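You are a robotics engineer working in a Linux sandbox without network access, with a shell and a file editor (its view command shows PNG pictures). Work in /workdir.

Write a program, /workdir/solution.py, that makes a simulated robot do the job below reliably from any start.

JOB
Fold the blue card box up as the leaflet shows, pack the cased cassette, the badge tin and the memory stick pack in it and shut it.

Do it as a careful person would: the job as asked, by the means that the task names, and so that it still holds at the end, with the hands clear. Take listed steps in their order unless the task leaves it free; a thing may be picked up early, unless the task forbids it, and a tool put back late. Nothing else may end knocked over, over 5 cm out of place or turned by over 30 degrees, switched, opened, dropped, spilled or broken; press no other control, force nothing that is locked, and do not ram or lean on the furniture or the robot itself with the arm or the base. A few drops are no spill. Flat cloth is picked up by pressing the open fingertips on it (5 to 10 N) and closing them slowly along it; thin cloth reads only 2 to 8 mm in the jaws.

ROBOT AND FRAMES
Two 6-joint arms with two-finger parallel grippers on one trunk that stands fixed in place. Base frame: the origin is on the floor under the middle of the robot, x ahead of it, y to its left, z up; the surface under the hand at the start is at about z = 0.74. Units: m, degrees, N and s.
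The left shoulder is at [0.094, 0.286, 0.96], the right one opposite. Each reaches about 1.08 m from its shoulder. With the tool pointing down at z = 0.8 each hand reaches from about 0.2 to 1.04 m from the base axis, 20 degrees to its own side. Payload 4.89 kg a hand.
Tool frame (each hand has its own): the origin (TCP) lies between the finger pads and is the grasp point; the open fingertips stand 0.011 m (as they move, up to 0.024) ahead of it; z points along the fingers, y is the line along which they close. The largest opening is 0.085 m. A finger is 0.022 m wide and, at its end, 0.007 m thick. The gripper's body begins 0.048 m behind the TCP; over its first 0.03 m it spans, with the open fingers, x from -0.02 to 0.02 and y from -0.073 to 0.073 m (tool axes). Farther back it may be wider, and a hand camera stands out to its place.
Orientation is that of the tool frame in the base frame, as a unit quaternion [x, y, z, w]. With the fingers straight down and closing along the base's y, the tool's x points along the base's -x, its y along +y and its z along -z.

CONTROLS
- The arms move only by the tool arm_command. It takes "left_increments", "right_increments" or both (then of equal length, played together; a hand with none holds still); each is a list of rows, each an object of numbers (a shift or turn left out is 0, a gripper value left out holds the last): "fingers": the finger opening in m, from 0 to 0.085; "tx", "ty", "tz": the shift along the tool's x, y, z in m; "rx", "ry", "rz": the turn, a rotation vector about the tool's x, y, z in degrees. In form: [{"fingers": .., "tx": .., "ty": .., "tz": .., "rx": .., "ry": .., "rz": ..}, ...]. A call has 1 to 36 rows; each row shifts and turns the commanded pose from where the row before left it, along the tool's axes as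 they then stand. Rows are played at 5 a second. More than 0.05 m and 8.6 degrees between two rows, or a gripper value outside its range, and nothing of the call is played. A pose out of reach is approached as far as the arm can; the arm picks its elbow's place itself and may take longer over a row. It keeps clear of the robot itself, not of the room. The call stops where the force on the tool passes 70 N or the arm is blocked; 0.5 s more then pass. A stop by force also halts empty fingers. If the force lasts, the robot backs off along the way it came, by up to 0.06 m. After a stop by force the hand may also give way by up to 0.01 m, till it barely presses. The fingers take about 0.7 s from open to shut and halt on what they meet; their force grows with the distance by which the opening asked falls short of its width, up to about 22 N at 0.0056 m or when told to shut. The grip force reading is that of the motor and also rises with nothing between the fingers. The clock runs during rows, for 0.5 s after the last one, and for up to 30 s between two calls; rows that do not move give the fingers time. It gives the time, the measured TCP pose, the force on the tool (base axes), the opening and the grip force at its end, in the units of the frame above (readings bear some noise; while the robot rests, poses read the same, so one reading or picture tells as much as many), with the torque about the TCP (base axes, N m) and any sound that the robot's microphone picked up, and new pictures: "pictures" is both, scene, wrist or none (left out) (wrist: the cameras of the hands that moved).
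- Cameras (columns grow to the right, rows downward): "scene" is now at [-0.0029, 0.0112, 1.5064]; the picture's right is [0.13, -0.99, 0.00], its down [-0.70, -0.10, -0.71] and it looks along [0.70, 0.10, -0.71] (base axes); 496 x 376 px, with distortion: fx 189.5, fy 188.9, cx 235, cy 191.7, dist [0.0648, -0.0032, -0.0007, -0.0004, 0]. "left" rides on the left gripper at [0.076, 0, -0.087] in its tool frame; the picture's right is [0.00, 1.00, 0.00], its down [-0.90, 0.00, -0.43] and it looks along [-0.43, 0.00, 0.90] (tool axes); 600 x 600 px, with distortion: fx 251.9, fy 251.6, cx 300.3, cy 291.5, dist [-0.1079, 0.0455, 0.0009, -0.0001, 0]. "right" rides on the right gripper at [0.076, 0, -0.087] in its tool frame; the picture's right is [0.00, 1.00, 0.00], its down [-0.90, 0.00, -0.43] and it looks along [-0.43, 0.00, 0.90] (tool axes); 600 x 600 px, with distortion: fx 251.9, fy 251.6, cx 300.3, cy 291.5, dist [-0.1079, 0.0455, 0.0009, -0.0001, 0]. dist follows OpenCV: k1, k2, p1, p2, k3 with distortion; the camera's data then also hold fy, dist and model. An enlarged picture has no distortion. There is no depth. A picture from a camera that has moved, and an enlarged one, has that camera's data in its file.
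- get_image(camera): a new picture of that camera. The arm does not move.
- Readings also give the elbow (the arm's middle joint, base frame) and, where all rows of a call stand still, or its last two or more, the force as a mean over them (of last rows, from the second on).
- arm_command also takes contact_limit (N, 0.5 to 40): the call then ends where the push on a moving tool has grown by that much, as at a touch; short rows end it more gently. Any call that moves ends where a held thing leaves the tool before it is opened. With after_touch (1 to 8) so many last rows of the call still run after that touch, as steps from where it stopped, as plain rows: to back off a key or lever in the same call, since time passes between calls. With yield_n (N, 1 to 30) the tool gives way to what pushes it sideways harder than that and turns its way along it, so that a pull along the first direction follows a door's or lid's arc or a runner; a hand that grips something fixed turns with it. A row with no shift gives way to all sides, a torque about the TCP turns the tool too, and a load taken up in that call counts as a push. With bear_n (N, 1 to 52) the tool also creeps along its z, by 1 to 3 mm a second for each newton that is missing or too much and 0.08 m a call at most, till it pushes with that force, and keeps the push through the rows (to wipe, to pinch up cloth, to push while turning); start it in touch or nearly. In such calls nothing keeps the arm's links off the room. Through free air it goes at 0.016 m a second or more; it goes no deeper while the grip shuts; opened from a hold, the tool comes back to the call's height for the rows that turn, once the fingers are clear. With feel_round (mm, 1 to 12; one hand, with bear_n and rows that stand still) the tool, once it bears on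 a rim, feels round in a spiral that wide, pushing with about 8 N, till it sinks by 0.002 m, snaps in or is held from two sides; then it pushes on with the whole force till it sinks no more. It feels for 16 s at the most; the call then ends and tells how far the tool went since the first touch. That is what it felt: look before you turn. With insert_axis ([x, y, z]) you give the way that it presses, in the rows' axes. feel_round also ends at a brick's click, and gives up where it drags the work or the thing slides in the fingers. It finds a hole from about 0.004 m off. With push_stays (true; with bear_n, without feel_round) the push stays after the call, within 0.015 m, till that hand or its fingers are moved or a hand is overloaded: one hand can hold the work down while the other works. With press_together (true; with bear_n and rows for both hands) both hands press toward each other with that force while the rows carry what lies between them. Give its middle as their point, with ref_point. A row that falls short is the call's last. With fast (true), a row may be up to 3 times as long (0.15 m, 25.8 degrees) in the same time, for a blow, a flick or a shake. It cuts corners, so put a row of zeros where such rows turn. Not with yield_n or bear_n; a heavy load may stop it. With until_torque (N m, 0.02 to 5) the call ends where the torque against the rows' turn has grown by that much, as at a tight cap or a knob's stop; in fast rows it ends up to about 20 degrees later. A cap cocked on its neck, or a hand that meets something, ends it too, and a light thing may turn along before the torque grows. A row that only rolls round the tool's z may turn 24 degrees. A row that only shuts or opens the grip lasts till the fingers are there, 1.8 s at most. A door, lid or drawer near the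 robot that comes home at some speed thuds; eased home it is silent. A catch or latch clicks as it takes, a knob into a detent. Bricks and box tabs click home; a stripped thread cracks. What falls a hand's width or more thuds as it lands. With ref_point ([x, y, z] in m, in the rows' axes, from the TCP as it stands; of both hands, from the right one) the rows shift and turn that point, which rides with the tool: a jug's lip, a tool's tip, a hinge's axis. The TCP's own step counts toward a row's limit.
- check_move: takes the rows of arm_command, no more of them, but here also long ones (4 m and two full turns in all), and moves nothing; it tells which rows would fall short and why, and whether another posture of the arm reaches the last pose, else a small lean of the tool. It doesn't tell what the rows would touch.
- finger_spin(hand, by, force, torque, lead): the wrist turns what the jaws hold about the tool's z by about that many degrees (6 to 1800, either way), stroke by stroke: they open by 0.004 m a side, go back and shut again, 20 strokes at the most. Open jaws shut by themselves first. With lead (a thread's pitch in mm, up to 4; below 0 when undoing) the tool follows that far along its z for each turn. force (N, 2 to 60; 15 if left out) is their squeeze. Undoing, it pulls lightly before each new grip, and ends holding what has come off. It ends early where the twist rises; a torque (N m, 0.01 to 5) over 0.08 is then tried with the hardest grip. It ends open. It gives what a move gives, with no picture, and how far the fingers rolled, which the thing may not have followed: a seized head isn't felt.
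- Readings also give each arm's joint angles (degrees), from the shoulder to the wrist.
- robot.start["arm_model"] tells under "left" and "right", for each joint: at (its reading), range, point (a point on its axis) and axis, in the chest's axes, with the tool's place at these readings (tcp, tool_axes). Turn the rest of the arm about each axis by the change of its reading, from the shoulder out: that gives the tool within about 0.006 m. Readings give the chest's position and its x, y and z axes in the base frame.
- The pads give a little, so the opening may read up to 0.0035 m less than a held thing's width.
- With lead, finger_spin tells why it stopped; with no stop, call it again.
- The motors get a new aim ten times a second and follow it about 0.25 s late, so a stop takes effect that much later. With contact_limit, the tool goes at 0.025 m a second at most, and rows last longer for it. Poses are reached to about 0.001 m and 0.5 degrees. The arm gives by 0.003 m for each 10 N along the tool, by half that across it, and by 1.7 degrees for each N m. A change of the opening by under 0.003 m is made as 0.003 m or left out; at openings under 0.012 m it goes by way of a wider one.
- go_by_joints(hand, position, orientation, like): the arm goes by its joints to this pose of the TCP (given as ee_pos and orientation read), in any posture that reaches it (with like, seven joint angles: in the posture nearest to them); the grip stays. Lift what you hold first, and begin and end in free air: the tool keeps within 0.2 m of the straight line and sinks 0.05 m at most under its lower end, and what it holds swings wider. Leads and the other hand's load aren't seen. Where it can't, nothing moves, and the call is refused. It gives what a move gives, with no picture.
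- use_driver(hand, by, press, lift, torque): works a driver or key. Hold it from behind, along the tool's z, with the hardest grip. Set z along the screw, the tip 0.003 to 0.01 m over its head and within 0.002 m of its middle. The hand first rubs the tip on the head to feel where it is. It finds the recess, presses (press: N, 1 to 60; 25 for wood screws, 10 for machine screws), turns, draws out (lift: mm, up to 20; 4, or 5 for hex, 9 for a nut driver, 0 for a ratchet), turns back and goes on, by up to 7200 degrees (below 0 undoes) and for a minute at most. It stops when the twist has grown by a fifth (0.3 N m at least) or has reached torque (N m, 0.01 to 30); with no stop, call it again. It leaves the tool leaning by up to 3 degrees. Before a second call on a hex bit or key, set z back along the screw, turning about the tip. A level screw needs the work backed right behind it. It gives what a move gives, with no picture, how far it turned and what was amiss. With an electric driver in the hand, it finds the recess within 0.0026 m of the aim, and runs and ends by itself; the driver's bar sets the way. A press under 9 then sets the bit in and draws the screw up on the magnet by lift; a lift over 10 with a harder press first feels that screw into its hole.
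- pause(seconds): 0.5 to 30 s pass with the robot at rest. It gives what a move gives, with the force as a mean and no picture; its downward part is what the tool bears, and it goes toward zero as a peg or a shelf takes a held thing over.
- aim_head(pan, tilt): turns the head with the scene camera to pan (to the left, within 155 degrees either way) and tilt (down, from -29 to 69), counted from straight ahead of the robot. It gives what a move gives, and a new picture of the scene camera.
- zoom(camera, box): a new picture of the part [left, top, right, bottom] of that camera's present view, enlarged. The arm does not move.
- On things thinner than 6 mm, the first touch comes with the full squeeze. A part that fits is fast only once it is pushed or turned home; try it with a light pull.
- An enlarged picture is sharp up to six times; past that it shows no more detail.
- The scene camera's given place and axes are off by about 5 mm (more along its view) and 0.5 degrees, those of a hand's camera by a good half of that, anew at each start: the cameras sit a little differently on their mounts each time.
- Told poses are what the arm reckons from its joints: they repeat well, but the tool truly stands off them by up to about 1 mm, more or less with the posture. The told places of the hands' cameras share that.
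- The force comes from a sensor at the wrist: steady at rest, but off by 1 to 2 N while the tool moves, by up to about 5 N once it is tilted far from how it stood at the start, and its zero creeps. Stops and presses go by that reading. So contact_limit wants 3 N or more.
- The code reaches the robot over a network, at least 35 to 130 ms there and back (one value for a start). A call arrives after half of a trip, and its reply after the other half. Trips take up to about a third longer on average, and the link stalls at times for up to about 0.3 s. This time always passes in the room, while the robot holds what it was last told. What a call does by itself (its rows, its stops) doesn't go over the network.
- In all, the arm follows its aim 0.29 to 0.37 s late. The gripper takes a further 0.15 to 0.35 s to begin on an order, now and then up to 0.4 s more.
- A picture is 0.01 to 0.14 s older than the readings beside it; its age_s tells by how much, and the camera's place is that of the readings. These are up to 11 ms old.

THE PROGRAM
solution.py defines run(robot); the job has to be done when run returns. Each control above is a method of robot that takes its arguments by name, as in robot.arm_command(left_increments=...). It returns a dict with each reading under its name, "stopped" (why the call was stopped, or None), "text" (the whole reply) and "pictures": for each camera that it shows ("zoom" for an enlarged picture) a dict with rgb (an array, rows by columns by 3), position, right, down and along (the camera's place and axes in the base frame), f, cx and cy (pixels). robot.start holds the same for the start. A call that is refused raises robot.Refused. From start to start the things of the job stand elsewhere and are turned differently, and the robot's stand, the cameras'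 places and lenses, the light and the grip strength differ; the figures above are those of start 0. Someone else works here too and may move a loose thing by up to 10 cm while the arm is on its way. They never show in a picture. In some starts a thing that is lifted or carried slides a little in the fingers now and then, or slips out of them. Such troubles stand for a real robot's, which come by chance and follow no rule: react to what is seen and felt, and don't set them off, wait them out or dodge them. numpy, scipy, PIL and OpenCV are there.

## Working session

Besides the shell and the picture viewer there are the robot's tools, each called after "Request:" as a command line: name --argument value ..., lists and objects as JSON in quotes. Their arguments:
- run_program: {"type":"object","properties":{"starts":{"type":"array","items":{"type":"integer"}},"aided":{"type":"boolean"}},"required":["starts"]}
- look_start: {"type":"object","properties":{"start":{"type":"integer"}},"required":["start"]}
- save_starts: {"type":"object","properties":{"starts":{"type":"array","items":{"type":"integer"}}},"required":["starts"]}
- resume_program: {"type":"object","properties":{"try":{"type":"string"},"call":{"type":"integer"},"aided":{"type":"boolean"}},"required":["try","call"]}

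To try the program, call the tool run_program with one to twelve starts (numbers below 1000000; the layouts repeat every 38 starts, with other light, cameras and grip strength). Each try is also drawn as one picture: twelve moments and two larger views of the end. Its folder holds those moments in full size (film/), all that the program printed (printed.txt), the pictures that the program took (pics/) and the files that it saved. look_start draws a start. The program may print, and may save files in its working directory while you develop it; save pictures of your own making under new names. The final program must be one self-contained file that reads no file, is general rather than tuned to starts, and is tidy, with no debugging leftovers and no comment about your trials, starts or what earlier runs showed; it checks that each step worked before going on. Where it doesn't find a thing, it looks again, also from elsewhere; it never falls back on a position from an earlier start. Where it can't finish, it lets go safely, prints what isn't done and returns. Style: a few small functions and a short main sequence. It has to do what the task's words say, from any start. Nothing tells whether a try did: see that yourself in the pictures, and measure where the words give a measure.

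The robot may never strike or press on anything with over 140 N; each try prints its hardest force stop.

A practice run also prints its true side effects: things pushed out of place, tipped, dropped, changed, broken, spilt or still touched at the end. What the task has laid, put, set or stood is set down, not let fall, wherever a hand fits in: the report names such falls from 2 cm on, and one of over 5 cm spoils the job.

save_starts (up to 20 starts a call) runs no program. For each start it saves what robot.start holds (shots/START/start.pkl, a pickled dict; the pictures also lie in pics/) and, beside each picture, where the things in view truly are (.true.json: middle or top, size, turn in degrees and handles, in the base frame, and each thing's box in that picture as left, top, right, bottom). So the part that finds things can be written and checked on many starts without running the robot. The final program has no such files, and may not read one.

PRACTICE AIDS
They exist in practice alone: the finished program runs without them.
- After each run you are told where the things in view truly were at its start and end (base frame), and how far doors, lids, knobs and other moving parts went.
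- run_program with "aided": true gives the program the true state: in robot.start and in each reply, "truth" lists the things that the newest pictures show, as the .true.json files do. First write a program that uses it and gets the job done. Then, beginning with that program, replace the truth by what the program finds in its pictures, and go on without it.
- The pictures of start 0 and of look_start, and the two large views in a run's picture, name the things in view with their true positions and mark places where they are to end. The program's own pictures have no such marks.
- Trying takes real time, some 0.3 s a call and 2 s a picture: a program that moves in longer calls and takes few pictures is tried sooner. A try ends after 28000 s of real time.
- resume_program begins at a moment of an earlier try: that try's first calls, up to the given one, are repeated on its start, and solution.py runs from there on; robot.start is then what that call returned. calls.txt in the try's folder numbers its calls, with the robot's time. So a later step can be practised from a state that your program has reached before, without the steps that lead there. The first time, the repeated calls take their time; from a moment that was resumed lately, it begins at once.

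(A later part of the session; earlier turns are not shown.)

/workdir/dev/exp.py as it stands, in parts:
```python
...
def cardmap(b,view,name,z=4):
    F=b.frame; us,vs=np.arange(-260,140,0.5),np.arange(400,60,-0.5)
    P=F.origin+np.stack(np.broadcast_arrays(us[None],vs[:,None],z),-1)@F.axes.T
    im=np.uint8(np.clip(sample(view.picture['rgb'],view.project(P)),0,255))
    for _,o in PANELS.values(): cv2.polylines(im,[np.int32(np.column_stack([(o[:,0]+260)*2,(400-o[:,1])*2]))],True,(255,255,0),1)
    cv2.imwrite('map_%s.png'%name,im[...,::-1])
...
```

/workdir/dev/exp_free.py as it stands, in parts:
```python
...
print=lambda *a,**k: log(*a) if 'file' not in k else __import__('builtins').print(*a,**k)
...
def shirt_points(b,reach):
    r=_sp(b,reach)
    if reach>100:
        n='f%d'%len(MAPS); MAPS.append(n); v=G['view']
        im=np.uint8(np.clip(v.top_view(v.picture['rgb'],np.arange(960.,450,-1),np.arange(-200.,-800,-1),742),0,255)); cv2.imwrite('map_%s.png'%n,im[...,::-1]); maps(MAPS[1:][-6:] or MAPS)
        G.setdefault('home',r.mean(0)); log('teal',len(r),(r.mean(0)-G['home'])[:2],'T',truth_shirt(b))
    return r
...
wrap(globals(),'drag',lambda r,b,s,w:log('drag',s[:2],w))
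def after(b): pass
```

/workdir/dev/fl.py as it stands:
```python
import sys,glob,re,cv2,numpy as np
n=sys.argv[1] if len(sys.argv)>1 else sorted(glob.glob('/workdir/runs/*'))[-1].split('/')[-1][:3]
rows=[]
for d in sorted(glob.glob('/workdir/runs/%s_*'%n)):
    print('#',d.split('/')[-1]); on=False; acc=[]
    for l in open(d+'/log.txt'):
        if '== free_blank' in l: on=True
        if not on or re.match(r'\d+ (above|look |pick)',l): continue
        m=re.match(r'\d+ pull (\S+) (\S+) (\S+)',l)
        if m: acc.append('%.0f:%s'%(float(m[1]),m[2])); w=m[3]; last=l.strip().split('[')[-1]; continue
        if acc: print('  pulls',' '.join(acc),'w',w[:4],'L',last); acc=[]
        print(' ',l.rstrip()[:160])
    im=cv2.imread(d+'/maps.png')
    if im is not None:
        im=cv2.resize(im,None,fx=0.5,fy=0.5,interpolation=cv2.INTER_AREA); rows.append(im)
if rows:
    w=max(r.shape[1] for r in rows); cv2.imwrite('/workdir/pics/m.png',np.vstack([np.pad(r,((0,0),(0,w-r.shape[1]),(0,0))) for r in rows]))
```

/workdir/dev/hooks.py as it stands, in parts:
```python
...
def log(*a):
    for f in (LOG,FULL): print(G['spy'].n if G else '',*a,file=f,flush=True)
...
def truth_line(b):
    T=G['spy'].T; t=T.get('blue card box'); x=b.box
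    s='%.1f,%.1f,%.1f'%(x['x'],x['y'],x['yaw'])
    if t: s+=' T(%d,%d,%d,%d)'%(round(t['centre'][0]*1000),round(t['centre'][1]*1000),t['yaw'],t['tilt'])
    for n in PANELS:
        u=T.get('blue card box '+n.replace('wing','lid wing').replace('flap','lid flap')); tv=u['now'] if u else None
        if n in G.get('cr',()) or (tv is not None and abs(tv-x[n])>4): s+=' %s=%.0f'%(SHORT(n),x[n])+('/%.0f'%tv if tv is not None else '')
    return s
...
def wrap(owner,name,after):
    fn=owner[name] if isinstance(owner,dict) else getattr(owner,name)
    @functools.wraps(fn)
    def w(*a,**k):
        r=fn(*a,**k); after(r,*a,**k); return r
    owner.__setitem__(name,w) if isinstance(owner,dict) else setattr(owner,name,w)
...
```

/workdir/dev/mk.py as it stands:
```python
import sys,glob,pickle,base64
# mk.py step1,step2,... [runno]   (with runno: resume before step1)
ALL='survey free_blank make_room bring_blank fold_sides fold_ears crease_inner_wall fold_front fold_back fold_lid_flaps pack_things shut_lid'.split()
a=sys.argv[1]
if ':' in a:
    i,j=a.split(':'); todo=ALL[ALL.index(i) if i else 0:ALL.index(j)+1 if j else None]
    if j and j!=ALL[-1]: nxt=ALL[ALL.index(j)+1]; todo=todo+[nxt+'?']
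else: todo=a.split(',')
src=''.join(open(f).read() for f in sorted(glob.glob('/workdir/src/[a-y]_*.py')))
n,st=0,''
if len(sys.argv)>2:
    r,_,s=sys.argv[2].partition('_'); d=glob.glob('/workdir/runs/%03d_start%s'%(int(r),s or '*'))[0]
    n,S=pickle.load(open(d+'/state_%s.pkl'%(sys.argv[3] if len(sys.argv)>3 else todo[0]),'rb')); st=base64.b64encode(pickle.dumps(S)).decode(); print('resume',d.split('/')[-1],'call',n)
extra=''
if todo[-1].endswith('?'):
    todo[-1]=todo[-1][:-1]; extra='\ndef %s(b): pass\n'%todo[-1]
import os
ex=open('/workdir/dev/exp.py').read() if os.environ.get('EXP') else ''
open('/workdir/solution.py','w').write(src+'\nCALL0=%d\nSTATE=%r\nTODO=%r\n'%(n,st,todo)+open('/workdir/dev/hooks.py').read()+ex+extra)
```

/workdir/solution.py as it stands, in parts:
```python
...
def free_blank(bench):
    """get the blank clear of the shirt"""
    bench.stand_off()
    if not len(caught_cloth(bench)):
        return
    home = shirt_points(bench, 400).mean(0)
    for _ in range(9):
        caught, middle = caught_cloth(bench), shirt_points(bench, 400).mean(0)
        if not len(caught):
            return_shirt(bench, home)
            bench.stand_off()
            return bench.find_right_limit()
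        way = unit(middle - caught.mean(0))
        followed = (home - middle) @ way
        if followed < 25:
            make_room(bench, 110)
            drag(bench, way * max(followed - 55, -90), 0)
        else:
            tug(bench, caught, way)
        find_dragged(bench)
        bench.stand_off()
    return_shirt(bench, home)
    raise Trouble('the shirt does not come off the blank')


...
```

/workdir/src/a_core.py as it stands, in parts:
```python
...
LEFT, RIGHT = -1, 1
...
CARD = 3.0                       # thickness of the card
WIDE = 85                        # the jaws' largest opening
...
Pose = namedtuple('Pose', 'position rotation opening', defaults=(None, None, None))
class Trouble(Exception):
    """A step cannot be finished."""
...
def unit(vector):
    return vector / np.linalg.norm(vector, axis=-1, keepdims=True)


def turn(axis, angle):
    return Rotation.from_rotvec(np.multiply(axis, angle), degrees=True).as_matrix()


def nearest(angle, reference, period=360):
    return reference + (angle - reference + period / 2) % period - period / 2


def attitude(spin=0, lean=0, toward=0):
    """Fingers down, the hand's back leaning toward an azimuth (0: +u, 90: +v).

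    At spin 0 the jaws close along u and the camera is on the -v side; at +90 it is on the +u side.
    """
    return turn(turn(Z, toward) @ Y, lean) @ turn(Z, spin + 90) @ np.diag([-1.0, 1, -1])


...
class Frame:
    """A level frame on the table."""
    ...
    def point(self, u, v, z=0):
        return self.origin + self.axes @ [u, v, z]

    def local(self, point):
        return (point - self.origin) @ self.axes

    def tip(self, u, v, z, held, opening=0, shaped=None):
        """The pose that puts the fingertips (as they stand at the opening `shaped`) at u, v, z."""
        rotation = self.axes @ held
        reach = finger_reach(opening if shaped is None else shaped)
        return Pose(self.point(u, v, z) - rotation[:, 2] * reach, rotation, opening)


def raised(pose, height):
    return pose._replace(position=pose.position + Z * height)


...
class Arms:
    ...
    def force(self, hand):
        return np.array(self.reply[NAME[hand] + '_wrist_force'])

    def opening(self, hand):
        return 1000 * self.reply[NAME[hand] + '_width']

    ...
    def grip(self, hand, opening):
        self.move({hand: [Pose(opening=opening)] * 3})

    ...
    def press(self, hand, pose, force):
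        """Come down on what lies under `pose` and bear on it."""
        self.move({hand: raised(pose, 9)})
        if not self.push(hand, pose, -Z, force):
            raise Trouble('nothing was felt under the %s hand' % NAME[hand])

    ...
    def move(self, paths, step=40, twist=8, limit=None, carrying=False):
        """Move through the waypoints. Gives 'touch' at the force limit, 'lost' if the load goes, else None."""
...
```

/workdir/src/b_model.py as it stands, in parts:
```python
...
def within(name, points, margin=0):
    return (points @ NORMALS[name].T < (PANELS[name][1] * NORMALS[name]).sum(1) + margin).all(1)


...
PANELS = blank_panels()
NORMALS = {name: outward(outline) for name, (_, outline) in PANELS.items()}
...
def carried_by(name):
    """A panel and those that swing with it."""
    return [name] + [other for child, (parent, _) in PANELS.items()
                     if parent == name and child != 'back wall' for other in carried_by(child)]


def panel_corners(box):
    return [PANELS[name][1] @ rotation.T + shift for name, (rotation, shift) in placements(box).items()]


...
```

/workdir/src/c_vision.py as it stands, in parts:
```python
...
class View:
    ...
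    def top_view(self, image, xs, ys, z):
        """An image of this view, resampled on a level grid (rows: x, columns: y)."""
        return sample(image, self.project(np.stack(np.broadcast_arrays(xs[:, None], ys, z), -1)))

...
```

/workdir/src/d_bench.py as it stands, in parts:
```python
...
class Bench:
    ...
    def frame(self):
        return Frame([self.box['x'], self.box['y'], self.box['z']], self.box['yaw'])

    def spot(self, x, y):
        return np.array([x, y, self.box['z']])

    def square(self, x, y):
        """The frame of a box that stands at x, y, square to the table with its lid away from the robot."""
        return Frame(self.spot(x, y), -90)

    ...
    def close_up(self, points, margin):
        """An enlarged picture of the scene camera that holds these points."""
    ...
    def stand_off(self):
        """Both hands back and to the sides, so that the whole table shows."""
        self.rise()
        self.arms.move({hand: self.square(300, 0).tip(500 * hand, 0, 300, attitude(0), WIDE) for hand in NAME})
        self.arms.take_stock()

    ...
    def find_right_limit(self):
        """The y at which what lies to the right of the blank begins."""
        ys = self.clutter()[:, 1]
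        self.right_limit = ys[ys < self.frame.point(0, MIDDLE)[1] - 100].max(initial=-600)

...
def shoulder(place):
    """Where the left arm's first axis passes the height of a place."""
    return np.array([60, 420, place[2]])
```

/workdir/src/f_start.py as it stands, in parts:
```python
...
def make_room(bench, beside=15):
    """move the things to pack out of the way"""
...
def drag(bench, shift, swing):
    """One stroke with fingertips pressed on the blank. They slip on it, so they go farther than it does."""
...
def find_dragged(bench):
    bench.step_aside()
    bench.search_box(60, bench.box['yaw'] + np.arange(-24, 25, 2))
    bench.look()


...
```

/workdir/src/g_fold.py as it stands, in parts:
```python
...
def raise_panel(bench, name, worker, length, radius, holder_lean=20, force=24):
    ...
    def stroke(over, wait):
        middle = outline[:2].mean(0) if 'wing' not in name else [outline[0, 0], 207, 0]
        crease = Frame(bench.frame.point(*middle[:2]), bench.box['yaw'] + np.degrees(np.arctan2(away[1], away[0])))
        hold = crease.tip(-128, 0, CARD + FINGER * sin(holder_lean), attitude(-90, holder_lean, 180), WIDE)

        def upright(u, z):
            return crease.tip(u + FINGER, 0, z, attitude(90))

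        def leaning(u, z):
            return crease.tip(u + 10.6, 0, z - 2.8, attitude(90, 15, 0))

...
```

View /workdir/pics/m.png

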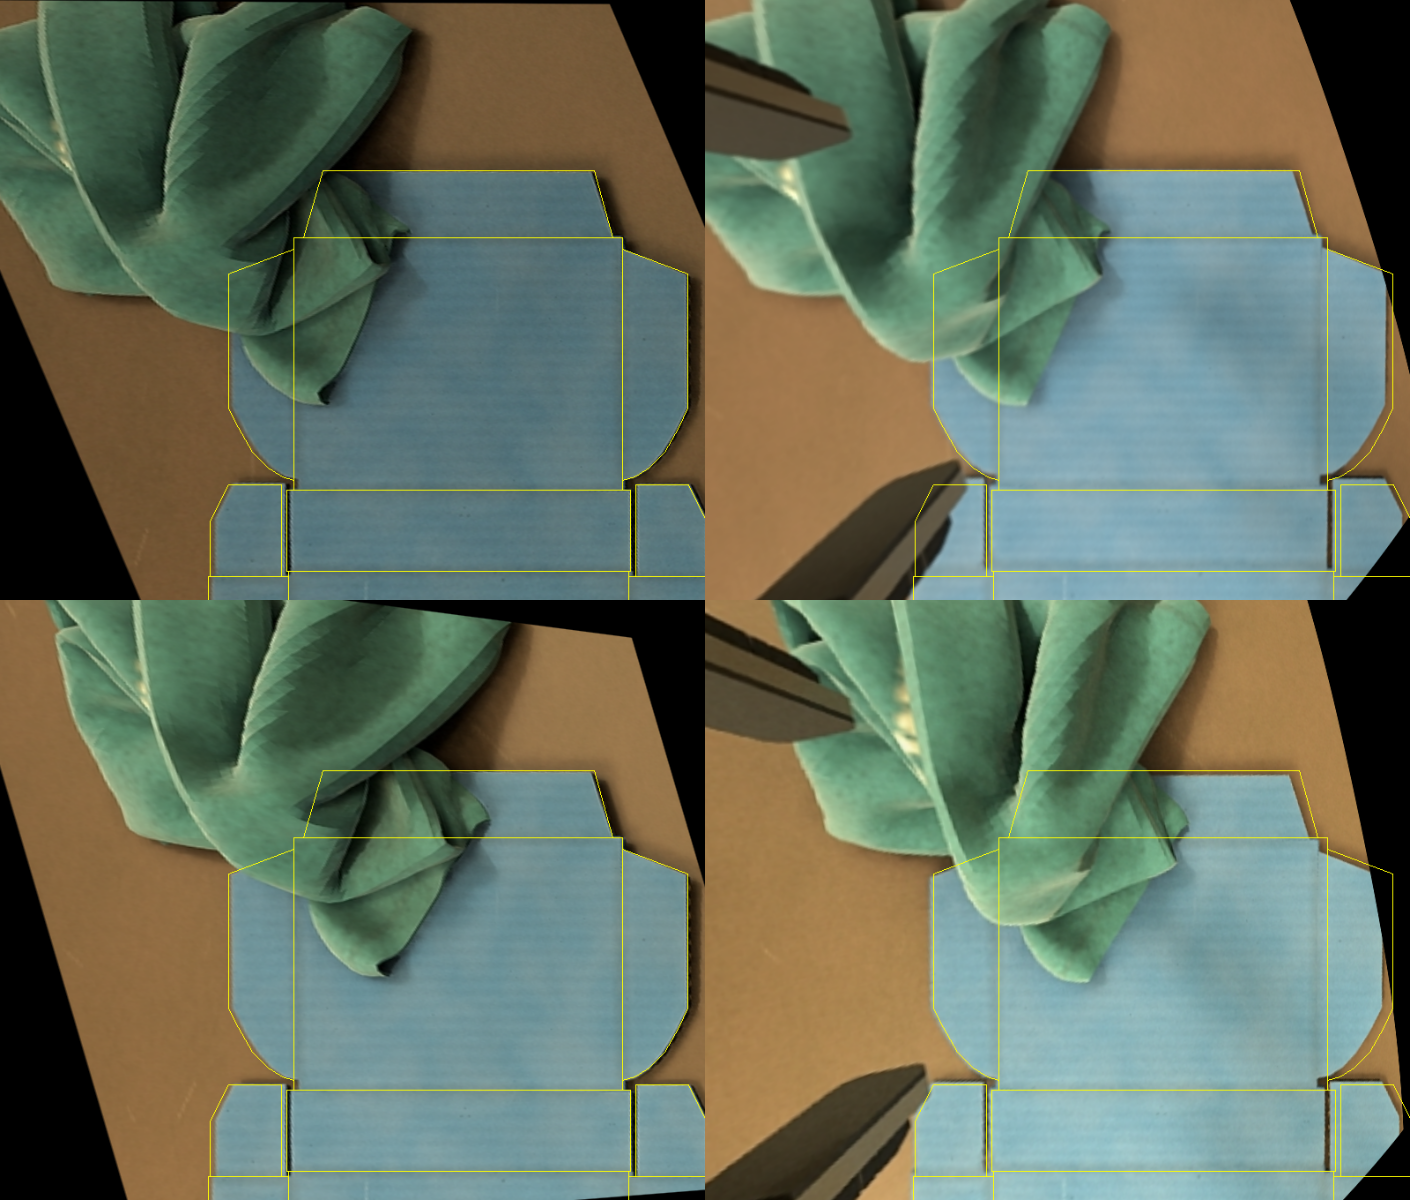

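```bash
cd /workdir; cat > src/f_tshirt.py <<'EOF'


# ------------------------------------------------------------------ a shirt that has caught on the blank

def shirt_points(bench, reach):
    """Points of the table, 3 mm apart, where the shirt shows within this reach of the blank."""
    corners = np.vstack(panel_corners(bench.box))
    view = bench.close_up([corners], reach)
    xs, ys = (np.arange(max(low - reach, least), high + reach, 3) for low, high, least
              in zip(corners.min(0), corners.max(0), (bench.edge, -1000)))
    teal = np.uint8(view.top_view(view.teal(), xs, ys, bench.box['z']) > 0.5)
    _, labels = cv2.connectedComponents(cv2.morphologyEx(teal, cv2.MORPH_OPEN, np.ones((3, 3))))
    largest = labels == 1 + np.bincount(labels.ravel(), minlength=2)[1:].argmax()
    return np.array([bench.spot(xs[i], ys[j]) for i, j in np.argwhere(largest)]).reshape(-1, 3)


def caught_cloth(bench):
    """The points of the shirt that lie on the blank or touch it."""
    points = shirt_points(bench, 40)
    return points[np.any([within(name, bench.frame.local(points), 9) for name in PANELS], 0)]


def covered_creases(bench, caught):
    """For each crease of the lid's flaps with cloth on it: a frame where the cloth begins, with u toward the
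    crease's nearer end, how far that end is, and the sign of v that leads off the lid."""
    found = []
    for name in carried_by('lid')[1:]:
        ends = [bench.frame.point(u, v) for u, v, _ in PANELS[name][1][:2]]
        inner, outer = sorted(ends, key=lambda end: -np.linalg.norm(end - caught.mean(0)))
        line, length = Frame(inner, azimuth(outer - inner)), np.linalg.norm(outer - inner)
        along, across, _ = line.local(caught).T
        covered = along[(np.abs(across) < 9) & (along < length)]
        if len(covered):
            found.append((Frame(line.point(covered.min(), 0), line.yaw), length - covered.min(),
                          -np.sign(line.local(bench.frame.point(0, 200))[1])))
    return found


def pinch_cloth(bench, line, held):
    """Gather the cloth at a frame's origin in the right hand's jaws. Gives the hand's pose in that frame."""
    arms = bench.arms

    def jaws(u, v, z, opening=None):
        return line.tip(u, v, z, held, opening, 0)

    arms.move({RIGHT: [jaws(0, 0, 160, 70), jaws(0, 0, 80)]})
    arms.move({RIGHT: jaws(0, 0, -2)}, step=5, limit=14)
    arms.move({RIGHT: [jaws(0, 0, 5 - opening / 11, opening) for opening in range(60, -1, -10)]})
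    arms.grip(RIGHT, 0)
    arms.move({RIGHT: jaws(0, 0, 8)}, step=5)
    return jaws


def slide_out(bench, line, length, off_lid):
    """Hold the lid down and draw the cloth along the crease that it is caught in, and out at its end."""
    arms = bench.arms
    hold = bench.square(*line.point(-50, -25 * off_lid)[:2]).tip(0, 0, CARD + 5, attitude(-90, 35, 200))
    arms.move({LEFT: raised(hold, 90)})
    arms.press(LEFT, hold, 42)
    jaws = pinch_cloth(bench, Frame(line.point(20, 5 * off_lid), line.yaw),
                       attitude(nearest(0, -45 - line.yaw, 180), 8, 90 * off_lid))
    for u in np.linspace(0, length + 50, 12)[1:]:
        r = arms.move({RIGHT: jaws(u, 0, 8)}, step=4, limit=30)
        print('pull', u, round(-arms.force(RIGHT) @ line.axes[:, 0]), arms.opening(RIGHT), arms.force(LEFT).round())
        if r or np.linalg.norm(arms.force(RIGHT)) > 36:
            break
    arms.grip(RIGHT, 50)
    arms.move({LEFT: raised(hold, 8)}, step=3)


def return_shirt(bench, home):
    """Draw the shirt back until its middle is about where it was."""
    for _ in range(4):
        bench.stand_off()
        middle = shirt_points(bench, 400).mean(0)
        off = home - middle
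        if np.linalg.norm(off) < 32:
            return
        jaws = pinch_cloth(bench, bench.square(*(middle + 30 * unit(off))[:2]), attitude(0))
        bench.arms.move({RIGHT: Pose(jaws(0, 0, 20).position + unit(off) * min(np.linalg.norm(off), 90))},
                        step=8, limit=15)
        bench.arms.grip(RIGHT, WIDE)


def free_blank(bench):
    """get the blank clear of the shirt"""
    bench.stand_off()
    if not len(caught_cloth(bench)):
        return
    home, slid = shirt_points(bench, 400).mean(0), True
    for _ in range(9):
        caught, middle = caught_cloth(bench), shirt_points(bench, 400).mean(0)
        if not len(caught):
            return_shirt(bench, home)
            bench.stand_off()
            return bench.find_right_limit()
        creases = [crease for crease in covered_creases(bench, caught) if is_within_reach(crease[0].point(-50, 0))]
        if slid or not creases:
            make_room(bench, 110)
            drag(bench, 55 * unit(caught.mean(0) - middle), 0)
        else:
            slide_out(bench, *creases[0])
        slid = bool(creases) and not slid
        find_dragged(bench)
        bench.stand_off()
    return_shirt(bench, home)
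    raise Trouble('the shirt does not come off the blank')


def is_within_reach(place):
    return np.linalg.norm(place - shoulder(place)) < 1000
EOF
python3 - <<'EOF'
import re
s=open('/workdir/src/a_core.py').read()
s=s.replace('''def turn(axis, angle):''','''def azimuth(vector):
    return np.degrees(np.arctan2(vector[1], vector[0]))


def turn(axis, angle):''',1)
open('/workdir/src/a_core.py','w').write(s)
s=open('/workdir/src/g_fold.py').read()
s=s.replace("np.degrees(np.arctan2(away[1], away[0]))","azimuth(away)")
open('/workdir/src/g_fold.py','w').write(s)
s=open('/workdir/dev/exp_free.py').read()
s=s.replace("def after(b): pass","""wrap(globals(),'covered_creases',lambda r,b,c:log('creases',[(b.frame.local(l.origin)[:2],round(n),o,round(np.linalg.norm(l.point(-50,0)-shoulder(l.origin)))) for l,n,o in r]))
def after(b): pass""").replace("MAPS[1:][-6:]","MAPS[1:][-7:]").replace("np.arange(960.,450,-1),np.arange(-200.,-800,-1)","np.arange(960.,450,-1),np.arange(-150.,-750,-1)")
open('/workdir/dev/exp_free.py','w').write(s)
EOF
python3 - <<'EOF'
import sys; sys.path.insert(0,'/workdir')
src=''.join(open(f).read() for f in sorted(__import__('glob').glob('/workdir/src/[a-z]_*.py')))
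exec(src)
print(carried_by('lid'))
for yaw in (-171,-3,10,90,-90,180):
    sp=nearest(0,-45-yaw,180); print(yaw, sp, 'spin in square frame', sp+yaw+90)
EOF
cp dev/exp_free.py dev/exp.py; EXP=1 python3 dev/mk.py survey,free_blank,after
```

```text
['lid', 'flap', 'left wing', 'right wing']
-171 180.0 spin in square frame 99.0
-3 0.0 spin in square frame 87.0
10 0.0 spin in square frame 100.0
90 -180.0 spin in square frame 0.0
-90 0.0 spin in square frame 0.0
180 -180.0 spin in square frame 90.0
```

Request:
run_program --starts '[47,48,51]' --aided true

```text
start 47: the program ran to its end; ended at 359 s after 189 calls; force stops 1, the hardest at 70 N; side effects: set box lid is still touched; merch tee is still touched; picture: runs/089_start47/film.png
truly, at the start (base frame, m): blue card box middle [0.646, -0.172, 0.742], turned 162.0 degrees; cased cassette middle [0.687, 0.114, 0.775], turned -18.0 degrees; blue card box inside top [0.645, -0.174, 0.744], turned 162.0 degrees; badge tin middle [0.476, 0.132, 0.749], turned -93.0 degrees; memory stick pack middle [0.803, 0.103, 0.748], turned 52.0 degrees; cover nut middle [0.654, 0.39, 0.855], turned -90.0 degrees; head cover middle [0.654, 0.39, 0.827], turned -90.0 degrees; tape echo mix knob middle [0.6, 0.306, 0.778], turned to 135.0 degrees (shut 0.0, open 270.0); tape echo repeat knob middle [0.6, 0.348, 0.778], turned to 135.0 degrees (shut 0.0, open 270.0); tape echo middle [0.689, 0.39, 0.8], turned -90.0 degrees; tape echo time knob middle [0.6, 0.39, 0.778], turned to 135.0 degrees (shut 0.0, open 270.0); blue card box left lid wing middle [0.687, -0.393, 0.743], turned to -0.0 degrees (shut 90.0, open 0.0); teal t-shirt middle [0.674, -0.508, 0.767], its own corners (two of the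 hem, then the upper outer ends) [[0.62, -0.531, 0.746], [0.646, -0.484, 0.742], [0.684, -0.541, 0.741], [0.672, -0.361, 0.748]], the middle of its top edge [0.715, -0.47, 0.742], 20% lying open; blue card box lid middle [0.585, -0.356, 0.743], turned to -0.0 degrees (shut 90.0, open 0.0); blue card box left back ear middle [0.727, -0.303, 0.743], turned to -0.0 degrees (shut 90.0, open 0.0); blue card box back wall middle [0.614, -0.266, 0.743], turned to 0.1 degrees (shut 90.0, open 0.0)
truly, at the end (base frame, m): blue card box middle [0.63, -0.181, 0.742], turned 168.0 degrees; cased cassette middle [0.489, 0.38, 0.775], turned 0.0 degrees; blue card box inside top [0.63, -0.182, 0.743], turned 168.0 degrees; badge tin middle [0.49, 0.29, 0.749], turned -93.0 degrees; memory stick pack middle [0.489, 0.202, 0.748], turned 0.0 degrees; blue card box lid middle [0.588, -0.37, 0.743], turned to 1.3 degrees (shut 90.0, open 0.0); blue card box left lid wing middle [0.694, -0.396, 0.743], turned to -1.8 degrees (shut 90.0, open 0.0); blue card box back wall middle [0.609, -0.278, 0.742], turned to -0.0 degrees (shut 90.0, open 0.0); blue card box lid flap middle [0.569, -0.457, 0.745], turned to -0.1 degrees (shut 90.0, open 0.0); blue card box right lid wing middle [0.481, -0.349, 0.744], turned to 1.4 degrees (shut 90.0, open 0.0); blue card box left back ear middle [0.725, -0.303, 0.742], turned to 0.4 degrees (shut 90.0, open 0.0); teal t-shirt middle [0.69, -0.524, 0.761], its own corners (two of the hem, then the upper outer ends) [[0.634, -0.542, 0.746], [0.675, -0.514, 0.742], [0.701, -0.571, 0.741], [0.662, -0.388, 0.757]], the middle of its top edge [0.745, -0.5, 0.742], 24% lying open; blue card box right back ear middle [0.493, -0.252, 0.742], turned to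 0.6 degrees (shut 90.0, open 0.0); blue card box left side middle [0.746, -0.206, 0.742], turned to 0.3 degrees (shut 90.0, open 0.0); blue card box right side middle [0.514, -0.155, 0.742], turned to 0.8 degrees (shut 90.0, open 0.0); blue card box front wall middle [0.651, -0.084, 0.742], turned to 0.1 degrees (shut 90.0, open 0.0)
truly, parts that move: tape echo mix knob turns from 0 (shut) to 270 (open) degrees: 135 at the start, 135 to 135 on the way, 135 at the end; tape echo repeat knob turns from 0 (shut) to 270 (open) degrees: 135 at the start, 135 to 135 on the way, 135 at the end; tape echo time knob turns from 0 (shut) to 270 (open) degrees: 135 at the start, 135 to 135 on the way, 135 at the end; blue card box left lid wing turns from 90 (shut) to 0 (open) degrees: -0 at the start, -1.8 to 1 on the way, -1.8 at the end; blue card box lid turns from 90 (shut) to 0 (open) degrees: -0 at the start, -0 to 1.3 on the way, 1.3 at the end; blue card box left back ear turns from 90 (shut) to 0 (open) degrees: -0 at the start, -0 to 0.6 on the way, 0.4 at the end; blue card box back wall turns from 90 (shut) to 0 (open) degrees: 0.1 at the start, -0.2 to 1.5 on the way, -0 at the end; blue card box right lid wing turns from 90 (shut) to 0 (open) degrees: -0 at the start, -0 to 1.6 on the way, 1.4 at the end

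start 48: the program ran to its end; ended at 538 s after 281 calls; force stops 0; side effects: none; picture: runs/089_start48/film.png
truly, at the start (base frame, m): blue card box middle [0.644, -0.154, 0.742], turned -171.0 degrees; cased cassette middle [0.753, 0.02, 0.775], turned -26.0 degrees; blue card box inside top [0.644, -0.156, 0.743], turned -171.0 degrees; badge tin middle [0.546, 0.116, 0.749], turned -11.0 degrees; memory stick pack middle [0.674, 0.127, 0.748], turned -12.0 degrees; cover nut middle [0.654, 0.34, 0.855], turned -90.0 degrees; blue card box right lid wing middle [0.566, -0.365, 0.743], turned to -0.0 degrees (shut 90.0, open 0.0); blue card box lid middle [0.673, -0.345, 0.743], turned to 0.8 degrees (shut 90.0, open 0.0); tape echo mix knob middle [0.6, 0.256, 0.778], turned to 135.0 degrees (shut 0.0, open 270.0); head cover middle [0.654, 0.34, 0.827], turned -90.0 degrees; blue card box back wall middle [0.659, -0.252, 0.742], turned to 0.3 degrees (shut 90.0, open 0.0); blue card box right back ear middle [0.541, -0.27, 0.742], turned to 0.0 degrees (shut 90.0, open 0.0); tape echo repeat knob middle [0.6, 0.298, 0.778], turned to 135.0 degrees (shut 0.0, open 270.0); blue card box lid flap middle [0.687, -0.434, 0.745], turned to -0.0 degrees (shut 90.0, open 0.0); tape echo time knob middle [0.6, 0.34, 0.778], turned to 135.0 degrees (shut 0.0, open 270.0); blue card box left lid wing middle [0.781, -0.331, 0.743], turned to -0.0 degrees (shut 90.0, open 0.0)
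truly, at the end (base frame, m): blue card box middle [0.625, -0.003, 0.741], turned -170.0 degrees; cased cassette middle [0.489, 0.482, 0.748], turned 0.0 degrees; blue card box inside top [0.625, -0.004, 0.743], turned -170.0 degrees; badge tin middle [0.491, 0.355, 0.749], turned -10.0 degrees; memory stick pack middle [0.49, 0.556, 0.748], turned 0.0 degrees; cracked pinch roller middle [0.59, 0.53, 0.747], turned -90.0 degrees; cover nut middle [0.654, 0.34, 0.855], turned -90.0 degrees; tape echo time knob middle [0.6, 0.34, 0.778], turned to 135.0 degrees (shut 0.0, open 270.0); head cover middle [0.654, 0.34, 0.827], turned -90.0 degrees
truly, parts that move: blue card box right lid wing turns from 90 (shut) to 0 (open) degrees: -0 at the start, -0 to 0.1 on the way, 0.1 at the end; blue card box lid turns from 90 (shut) to 0 (open) degrees: 0.8 at the start, -0.1 to 0.8 on the way, -0 at the end; tape echo mix knob turns from 0 (shut) to 270 (open) degrees: 135 at the start, 135 to 135 on the way, 135 at the end; blue card box back wall turns from 90 (shut) to 0 (open) degrees: 0.3 at the start, -0.4 to 0.5 on the way, 0 at the end; blue card box right back ear turns from 90 (shut) to 0 (open) degrees: 0 at the start, 0 to 0.6 on the way, 0.5 at the end; tape echo repeat knob turns from 0 (shut) to 270 (open) degrees: 135 at the start, 135 to 135 on the way, 135 at the end; blue card box lid flap turns from 90 (shut) to 0 (open) degrees: -0 at the start, -0 to 6.1 on the way, 1.3 at the end; tape echo time knob turns from 0 (shut) to 270 (open) degrees: 135 at the start, 135 to 135 on the way, 135 at the end

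start 51: the program ran to its end; ended at 856 s after 444 calls; force stops 0; side effects: none; picture: runs/089_start51/film.png
truly, at the start (base frame, m): blue card box middle [0.71, -0.218, 0.742], turned 168.0 degrees; cased cassette middle [0.746, 0.009, 0.775], turned 5.0 degrees; blue card box inside top [0.71, -0.22, 0.743], turned 168.0 degrees; badge tin middle [0.646, 0.147, 0.749], turned -53.0 degrees; memory stick pack middle [0.881, 0.025, 0.748], turned -119.0 degrees; blue card box back wall middle [0.69, -0.315, 0.742], turned to 0.4 degrees (shut 90.0, open 0.0); blue card box right back ear middle [0.574, -0.291, 0.742], turned to -0.0 degrees (shut 90.0, open 0.0); cover nut middle [0.704, 0.34, 0.855], turned -90.0 degrees; blue card box lid middle [0.671, -0.408, 0.743], turned to 0.3 degrees (shut 90.0, open 0.0); blue card box right side middle [0.593, -0.194, 0.742], turned to -0.0 degrees (shut 90.0, open 0.0); blue card box right lid wing middle [0.563, -0.388, 0.743], turned to -0.0 degrees (shut 90.0, open 0.0); tape echo mix knob middle [0.65, 0.256, 0.778], turned to 135.0 degrees (shut 0.0, open 270.0); head cover middle [0.704, 0.34, 0.827], turned -90.0 degrees; tape echo repeat knob middle [0.65, 0.298, 0.778], turned to 135.0 degrees (shut 0.0, open 270.0); blue card box left back ear middle [0.806, -0.339, 0.742], turned to -0.0 degrees (shut 90.0, open 0.0); tape echo time knob middle [0.65, 0.34, 0.778], turned to 135.0 degrees (shut 0.0, open 270.0)
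truly, at the end (base frame, m): blue card box middle [0.734, -0.14, 0.742], turned 178.0 degrees; cased cassette middle [0.539, 0.427, 0.748], turned 0.0 degrees; blue card box inside top [0.734, -0.141, 0.743], turned 178.0 degrees; badge tin middle [0.54, 0.598, 0.749], turned -53.0 degrees; memory stick pack middle [0.54, 0.497, 0.748], turned -180.0 degrees
truly, parts that move: blue card box back wall turns from 90 (shut) to 0 (open) degrees: 0.4 at the start, -0.7 to 1.2 on the way, 0.7 at the end; blue card box right back ear turns from 90 (shut) to 0 (open) degrees: -0 at the start, -0 to 0.6 on the way, 0.5 at the end; blue card box lid turns from 90 (shut) to 0 (open) degrees: 0.3 at the start, 0 to 1.3 on the way, 1.3 at the end; blue card box right side turns from 90 (shut) to 0 (open) degrees: -0 at the start, -0 to 1.3 on the way, 0.9 at the end; blue card box right lid wing turns from 90 (shut) to 0 (open) degrees: -0 at the start, -0 to 1.7 on the way, 1.2 at the end; tape echo mix knob turns from 0 (shut) to 270 (open) degrees: 135 at the start, 135 to 135 on the way, 135 at the end; tape echo repeat knob turns from 0 (shut) to 270 (open) degrees: 135 at the start, 135 to 135 on the way, 135 at the end; blue card box left back ear turns from 90 (shut) to 0 (open) degrees: -0 at the start, -0 to 1.3 on the way, 0.7 at the end
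```

```bash
cd /workdir; python3 dev/fl.py | cut -c1-220
```

```text
# 089_start47
  23 == free_blank t=44
  25 caught 834 [-88.5 239.1]
  29 teal 4461 [0. 0.] T [0. 0.][0. 0. 0. 0. 0.]
  30 caught 828 [-88.8 239.4]
  34 teal 4470 [-0.3 -0.1] T [0. 0.][0. 0. 0. 0. 0.]
  34 creases [(array([-39.3, 265.5]), 48, np.float64(-1.0), 973), (array([-93.3, 173.7]), 85, np.float64(1.0), 974)]
  104   STOP stopped in row 3 (left hand): the held thing left the tool; the commanded pose is now the
  105 drag [-20.   51.2] 0
  112 caught 801 [-87.9 244.3]
  116 teal 4853 [-3.9 14.5] T [-3. 11.][ 6.  3.  1. 28.  6.]
  116 creases [(array([-41.6, 265.5]), 46, np.float64(-1.0), 947), (array([-93.3, 183.2]), 76, np.float64(1.0), 947)]
  pulls 9:9 17:13 26:20 35:23 44:26 52:29 61:30 70:5 79:7 87:11 96:16 w 8.3 L  5. -2. 38.]
  148 caught 503 [-94.8 251.3]
  152 teal 4392 [27.   1.5] T [29.  2.][27. 37. 21. 36. 43.]
  152 creases [(array([-57.6, 265.5]), 30, np.float64(-1.0), 1006), (array([-93.3, 207.1]), 52, np.float64(1.0), 978)]
  169   STOP stopped in row 3 (left hand): the held thing left the tool; the commanded pose is now the
  170 drag [-6.5 54.6] 0
  177 caught 512 [-96.  241.1]
  181 teal 4697 [15.  23.2] T [17. 17.][23. 31. 22. 42. 32.]
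  181 creases [(array([-57.9, 265.5]), 30, np.float64(-1.0), 965), (array([-93.3, 198.5]), 61, np.float64(1.0), 942)]
  189   STOP stopped in row 17 (left hand): the force on the tool passed its limit at 70 N (the reading
  189 FAILED ide_out
      jaws = pinch_cloth(bench, Frame(line.point(20, 5 * off_lid), line.yaw),
                         attitude(nearest(0, -45 - line.yaw, 180), 8, 90 * off_lid))
    File "solution.py", line 972, in pinch_cloth
      arms.move({RIGHT: jaws(0, 0, -2)}, step=5, limit=14)
      ~~~~~~~~~^^^^^^^^^^^^^^^^^^^^^^^^^^^^^^^^^^^^^^^^^^^
    File "solution.py", line 1532, in w
      r=fn(*a,**k); after(r,*a,**k); return r
    File "solution.py", line 214, in move
      raise Trouble('an arm was stopped: ' + stop)
  <run_path>.Trouble: an arm was stopped: stopped in row 17 (left hand): the force on the tool passed its limit at 70 N (the readings are from after the stop); th
  
  189 FAILED in free_blank Trouble('an arm was stopped: stopped in row 17 (left hand): the force on the tool passed its limit at 70 N (the readings are from after
# 089_start48
  23 == free_blank t=45
  25 caught 285 [ 27.5 294.8]
  29 teal 4452 [0. 0.] T [0. 0.][0. 0. 0. 0. 0.]
  30 caught 288 [ 27.2 294.7]
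  34 teal 4443 [ 0.1 -0. ] T [0. 0.][0. 0. 0. 0. 0.]
  34 creases [(array([  2.5, 265.5]), 85, np.float64(1.0), 1068)]
  127   STOP stopped in row 3 (left hand): the held thing left the tool; the commanded pose is now the
  128 drag [-13.   53.5] 0
  135 caught 263 [ 25.3 295.1]
  139 teal 5140 [-1.3 19.5] T [-1. 12.][ 6.  3.  1. 47.  7.]
  139 creases [(array([  3.3, 265.5]), 84, np.float64(1.0), 1032)]
  156   STOP stopped in row 3 (left hand): the held thing left the tool; the commanded pose is now the
  157 drag [-11.3  53.8] 0
  164 caught 281 [ 27.9 294.3]
  168 teal 6039 [-6.1 48.6] T [-5. 29.][  7.   3.   2. 104.  24.]
  168 creases [(array([  4.1, 265.5]), 84, np.float64(1.0), 986)]
  pulls 12:7 24:13 36:21 49:27 61:26 73:23 85:16 97:0 109:0 121:0 134:0 w 2.9 L -16.  -7.  38.]
  202 caught 13 [ 75.3 309.2]
  206 teal 5787 [-43.6  54.9] T [-35.  36.][  8.   6.   7. 157.  60.]
  206 creases []
  250 drag [-15.1  52.9] 0
  257 caught 0
  261 teal 5847 [-43.2  54.2] T [-35.  36.][  8.   6.   7. 157.  60.]
  266 teal 5857 [-43.4  54.3] T [-35.  36.][  8.   6.   7. 157.  60.]
  279 teal 5831 [ 1.3 13. ] T [ 12. -14.][42. 50. 54. 66. 10.]
  281 == after t=538
  281 done t=538
# 089_start51
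  23 == free_blank t=42
  25 caught 1029 [-53.8 259.9]
  29 teal 4457 [0. 0.] T [0. 0.][0. 0. 0. 0. 0.]
  30 caught 1031 [-53.8 260.3]
  34 teal 4454 [ 0.2 -0.2] T [0. 0.][0. 0. 0. 0. 0.]
  34 creases [(array([  3. , 265.5]), 91, np.float64(-1.0), 1041), (array([-93.3, 223. ]), 36, np.float64(1.0), 1088)]
  114 drag [-19.1  51.6] 0
  121 caught 957 [-49.7 262.8]
  125 teal 4784 [-6.1 23.7] T [-3. 21.][11.  6.  6. 41. 36.]
  125 creases [(array([  2.2, 265.5]), 90, np.float64(-1.0), 1007), (array([-93.3, 232.7]), 26, np.float64(1.0), 1057)]
  142 drag [-16.1  52.6] 0
  149 caught 941 [-49.9 263.8]
  153 teal 5357 [-9.  41.4] T [-5. 32.][11.  6.  6. 85. 46.]
  153 creases [(array([  3. , 265.5]), 91, np.float64(-1.0), 971), (array([-93.3, 239.4]), 20, np.float64(1.0), 1024)]
  pulls 13:4 26:7 38:11 51:15 64:21 77:27 90:28 102:30 115:31 128:25 141:28 w 2.9 L 15. -5. 35.]
  184 caught 377 [-57.2 282.7]
  188 teal 5269 [29.1 34.4] T [29. 31.][39. 30.  5. 63. 56.]
  188 creases [(array([-21.4, 265.5]), 66, np.float64(-1.0), 1038)]
  205   STOP stopped in row 3 (left hand): the held thing left the tool; the commanded pose is now the
  206 drag [ 3.2 54.9] 0
  213 caught 378 [-57.4 281.7]
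  217 teal 5635 [25.5 54.5] T [24. 44.][40. 30.  6. 93. 57.]
  217 creases [(array([-15.6, 265.5]), 72, np.float64(-1.0), 999)]
  pulls 11:19 22:27 33:31 44:31 55:32 w 4.0 L 18. -4. 36.]
  244 caught 226 [-54.6 294. ]
  248 teal 5782 [35.9 60.9] T [34. 48.][ 40.  30.   7. 128.  70.]
  248 creases [(array([-35.7, 265.5]), 52, np.float64(-1.0), 1048)]
  292   STOP stopped in row 3 (left hand): the held thing left the tool; the commanded pose is now the
  293 drag [19.9 51.3] 0
  300 caught 271 [-53.1 292.4]
  304 teal 6115 [33.8 76.6] T [32. 61.][ 44.  33.  14. 136.  81.]
  304 creases [(array([-26.2, 265.5]), 61, np.float64(-1.0), 1010)]
  321 drag [15.2 52.8] 0
  328 caught 311 [-53.3 291. ]
  332 teal 6206 [ 32.9 104.2] T [31. 87.][ 59.  46.  33. 152. 105.]
  332 creases [(array([-19.9, 265.5]), 68, np.float64(-1.0), 970)]
  pulls 11:12 21:24 32:31 43:29 54:33 64:34 w 5.6 L 21.  0. 37.]
  350   NOTE right hand out of reach, approached as far as the arm can: row 1 (row 1: the arm can't take that pose from this posture; short by 0.0 m and 3.0 degre
  359 caught 218 [-55.  295.5]
  363 teal 6186 [ 52.4 121.7] T [ 50. 109.][ 92.  74.  35. 190. 127.]
  363 creases [(array([-44.5, 265.5]), 43, np.float64(-1.0), 1021)]
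  407 drag [22.8 50. ] 0
  418 teal 6265 [ 51.  130.5] T [ 49. 119.][100.  84.  37. 194. 142.]
  431 teal 6344 [22.4 59.3] T [19. 47.][ 39.  14.  28. 111.  81.]
  444 teal 6040 [ 0.5 10.8] T [-3. -4.][33. 36. 69. 59. 62.]
  444 FAILED Traceback (most recent call last):
    File "solution.py", line 1562, in run
      try: st(b)
           ~~^^^
    File "solution.py", line 1032, in free_blank
      raise Trouble('the shirt does not come off the blank')
  <run_path>.Trouble: the shirt does not come off the blank
  
  444 FAILED in free_blank Trouble('the shirt does not come off the blank')
```

View /workdir/pics/m.png

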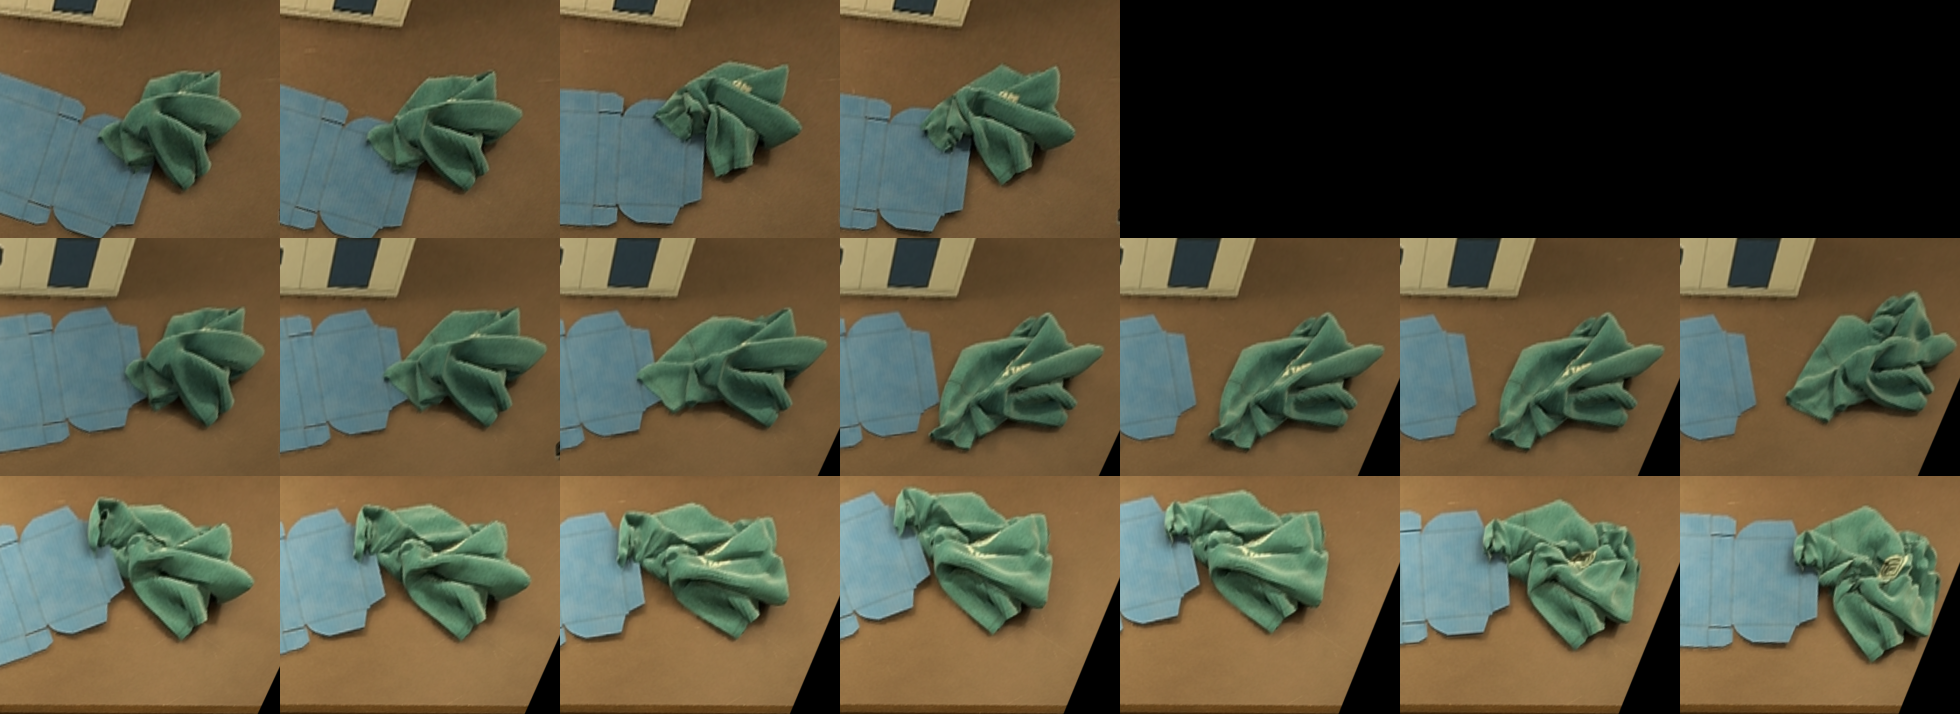

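```bash
cd /workdir; python3 - <<'EOF'
s=open('src/f_tshirt.py').read()
a=s.index('def covered_creases'); b=s.index('def pinch_cloth')
s=s[:a]+'''def covered_creases(bench, caught):
    """The lid's creases that have cloth on them and that the left hand can hold. For each: a frame where
    the cloth begins, with u toward the crease's nearer end, how far that end is, and the place to hold."""
    found = []
    for name in carried_by('lid')[1:]:
        ends = [bench.frame.point(u, v) for u, v, _ in PANELS[name][1][:2]]
        inner, outer = sorted(ends, key=lambda end: -np.linalg.norm(end - caught.mean(0)))
        line, length = Frame(inner, azimuth(outer - inner)), np.linalg.norm(outer - inner)
        hold = line.point(-20, 0) + 27 * bench.frame.axes @ NORMALS[name][0]
        along, across, _ = line.local(caught).T
        covered = along[(np.abs(across) < 9) & (along < length)]
        if len(covered) and np.linalg.norm(hold - shoulder(hold)) < 990:
            found.append((Frame(line.point(covered.min(), 0), line.yaw), length - covered.min(), hold))
    return found


'''+s[b:]
a=s.index('def slide_out'); b=s.index('def return_shirt')
s=s[:a]+'''def slide_out(bench, line, length, hold):
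    """Hold the blank down and draw the cloth along the crease that it is caught in, and out at its end."""
    arms = bench.arms
    hold = bench.square(*hold[:2]).tip(0, 0, CARD + 5, attitude(-90, 35, 200))
    arms.move({LEFT: raised(hold, 90)})
    arms.press(LEFT, hold, 48)
    jaws = pinch_cloth(bench, Frame(line.point(20, 0), line.yaw), attitude(nearest(0, -45 - line.yaw, 180), 8, 0))
    pulls = [0]
    for u in np.arange(6, length + 75, 6):
        arms.move({RIGHT: jaws(u, 0, 8)}, step=3)
        pulls.append(-arms.force(RIGHT) @ line.axes[:, 0])
        print('pull', u, round(pulls[-1]), arms.opening(RIGHT), arms.force(LEFT).round())
        if pulls[-1] > 42 or (u > length and pulls[-1] < 3):
            break
    arms.grip(RIGHT, 50)
    arms.move({LEFT: raised(hold, 8)}, step=3)


'''+s[b:]
a=s.index('    home, slid =')
s=s[:a]+'''    home = shirt_points(bench, 400).mean(0)
    for attempt in range(9):
        caught = caught_cloth(bench)
        if not len(caught):
            return_shirt(bench, home)
            bench.stand_off()
            return bench.find_right_limit()
        creases = covered_creases(bench, caught)
        if attempt and creases:
            slide_out(bench, *creases[0])
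        else:
            way = unit(caught.mean(0) - shirt_points(bench, 400).mean(0))
            make_room(bench, 110)
            drag(bench, 55 * way, 0)
        find_dragged(bench)
        bench.stand_off()
    return_shirt(bench, home)
    raise Trouble('the shirt does not come off the blank')
'''
open('src/f_tshirt.py','w').write(s)
s=open('dev/exp_free.py').read()
s=s.replace("[(b.frame.local(l.origin)[:2],round(n),o,round(np.linalg.norm(l.point(-50,0)-shoulder(l.origin)))) for l,n,o in r]","[(b.frame.local(l.origin)[:2],round(n),b.frame.local(o)[:2],round(np.linalg.norm(o-shoulder(o)))) for l,n,o in r]")
s+='''
def make_room(*a): pass
def truth_shirt(b): return ''
wrap(globals(),'caught_cloth',lambda r,b:(CM.append('c%d'%len(CM)),cardmap(b,G['view'],CM[-1]),cv2.imwrite('cards.png',np.hstack([cv2.resize(cv2.imread('map_%s.png'%n),(400,340),interpolation=cv2.INTER_AREA) for n in CM[1:][-5:] or CM])),log('look*',truth_line(b))))
CM=[]
_so=slide_out; NS=[0]
def slide_out(*a):
    NS[0]+=1
    if NS[0]>3: raise Trouble('enough')
    _so(*a)
'''
open('dev/exp_fast.py','w').write(s)
EOF
cp dev/exp_fast.py dev/exp.py; EXP=1 python3 dev/mk.py survey,free_blank,after
```

```text
(no output)
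```

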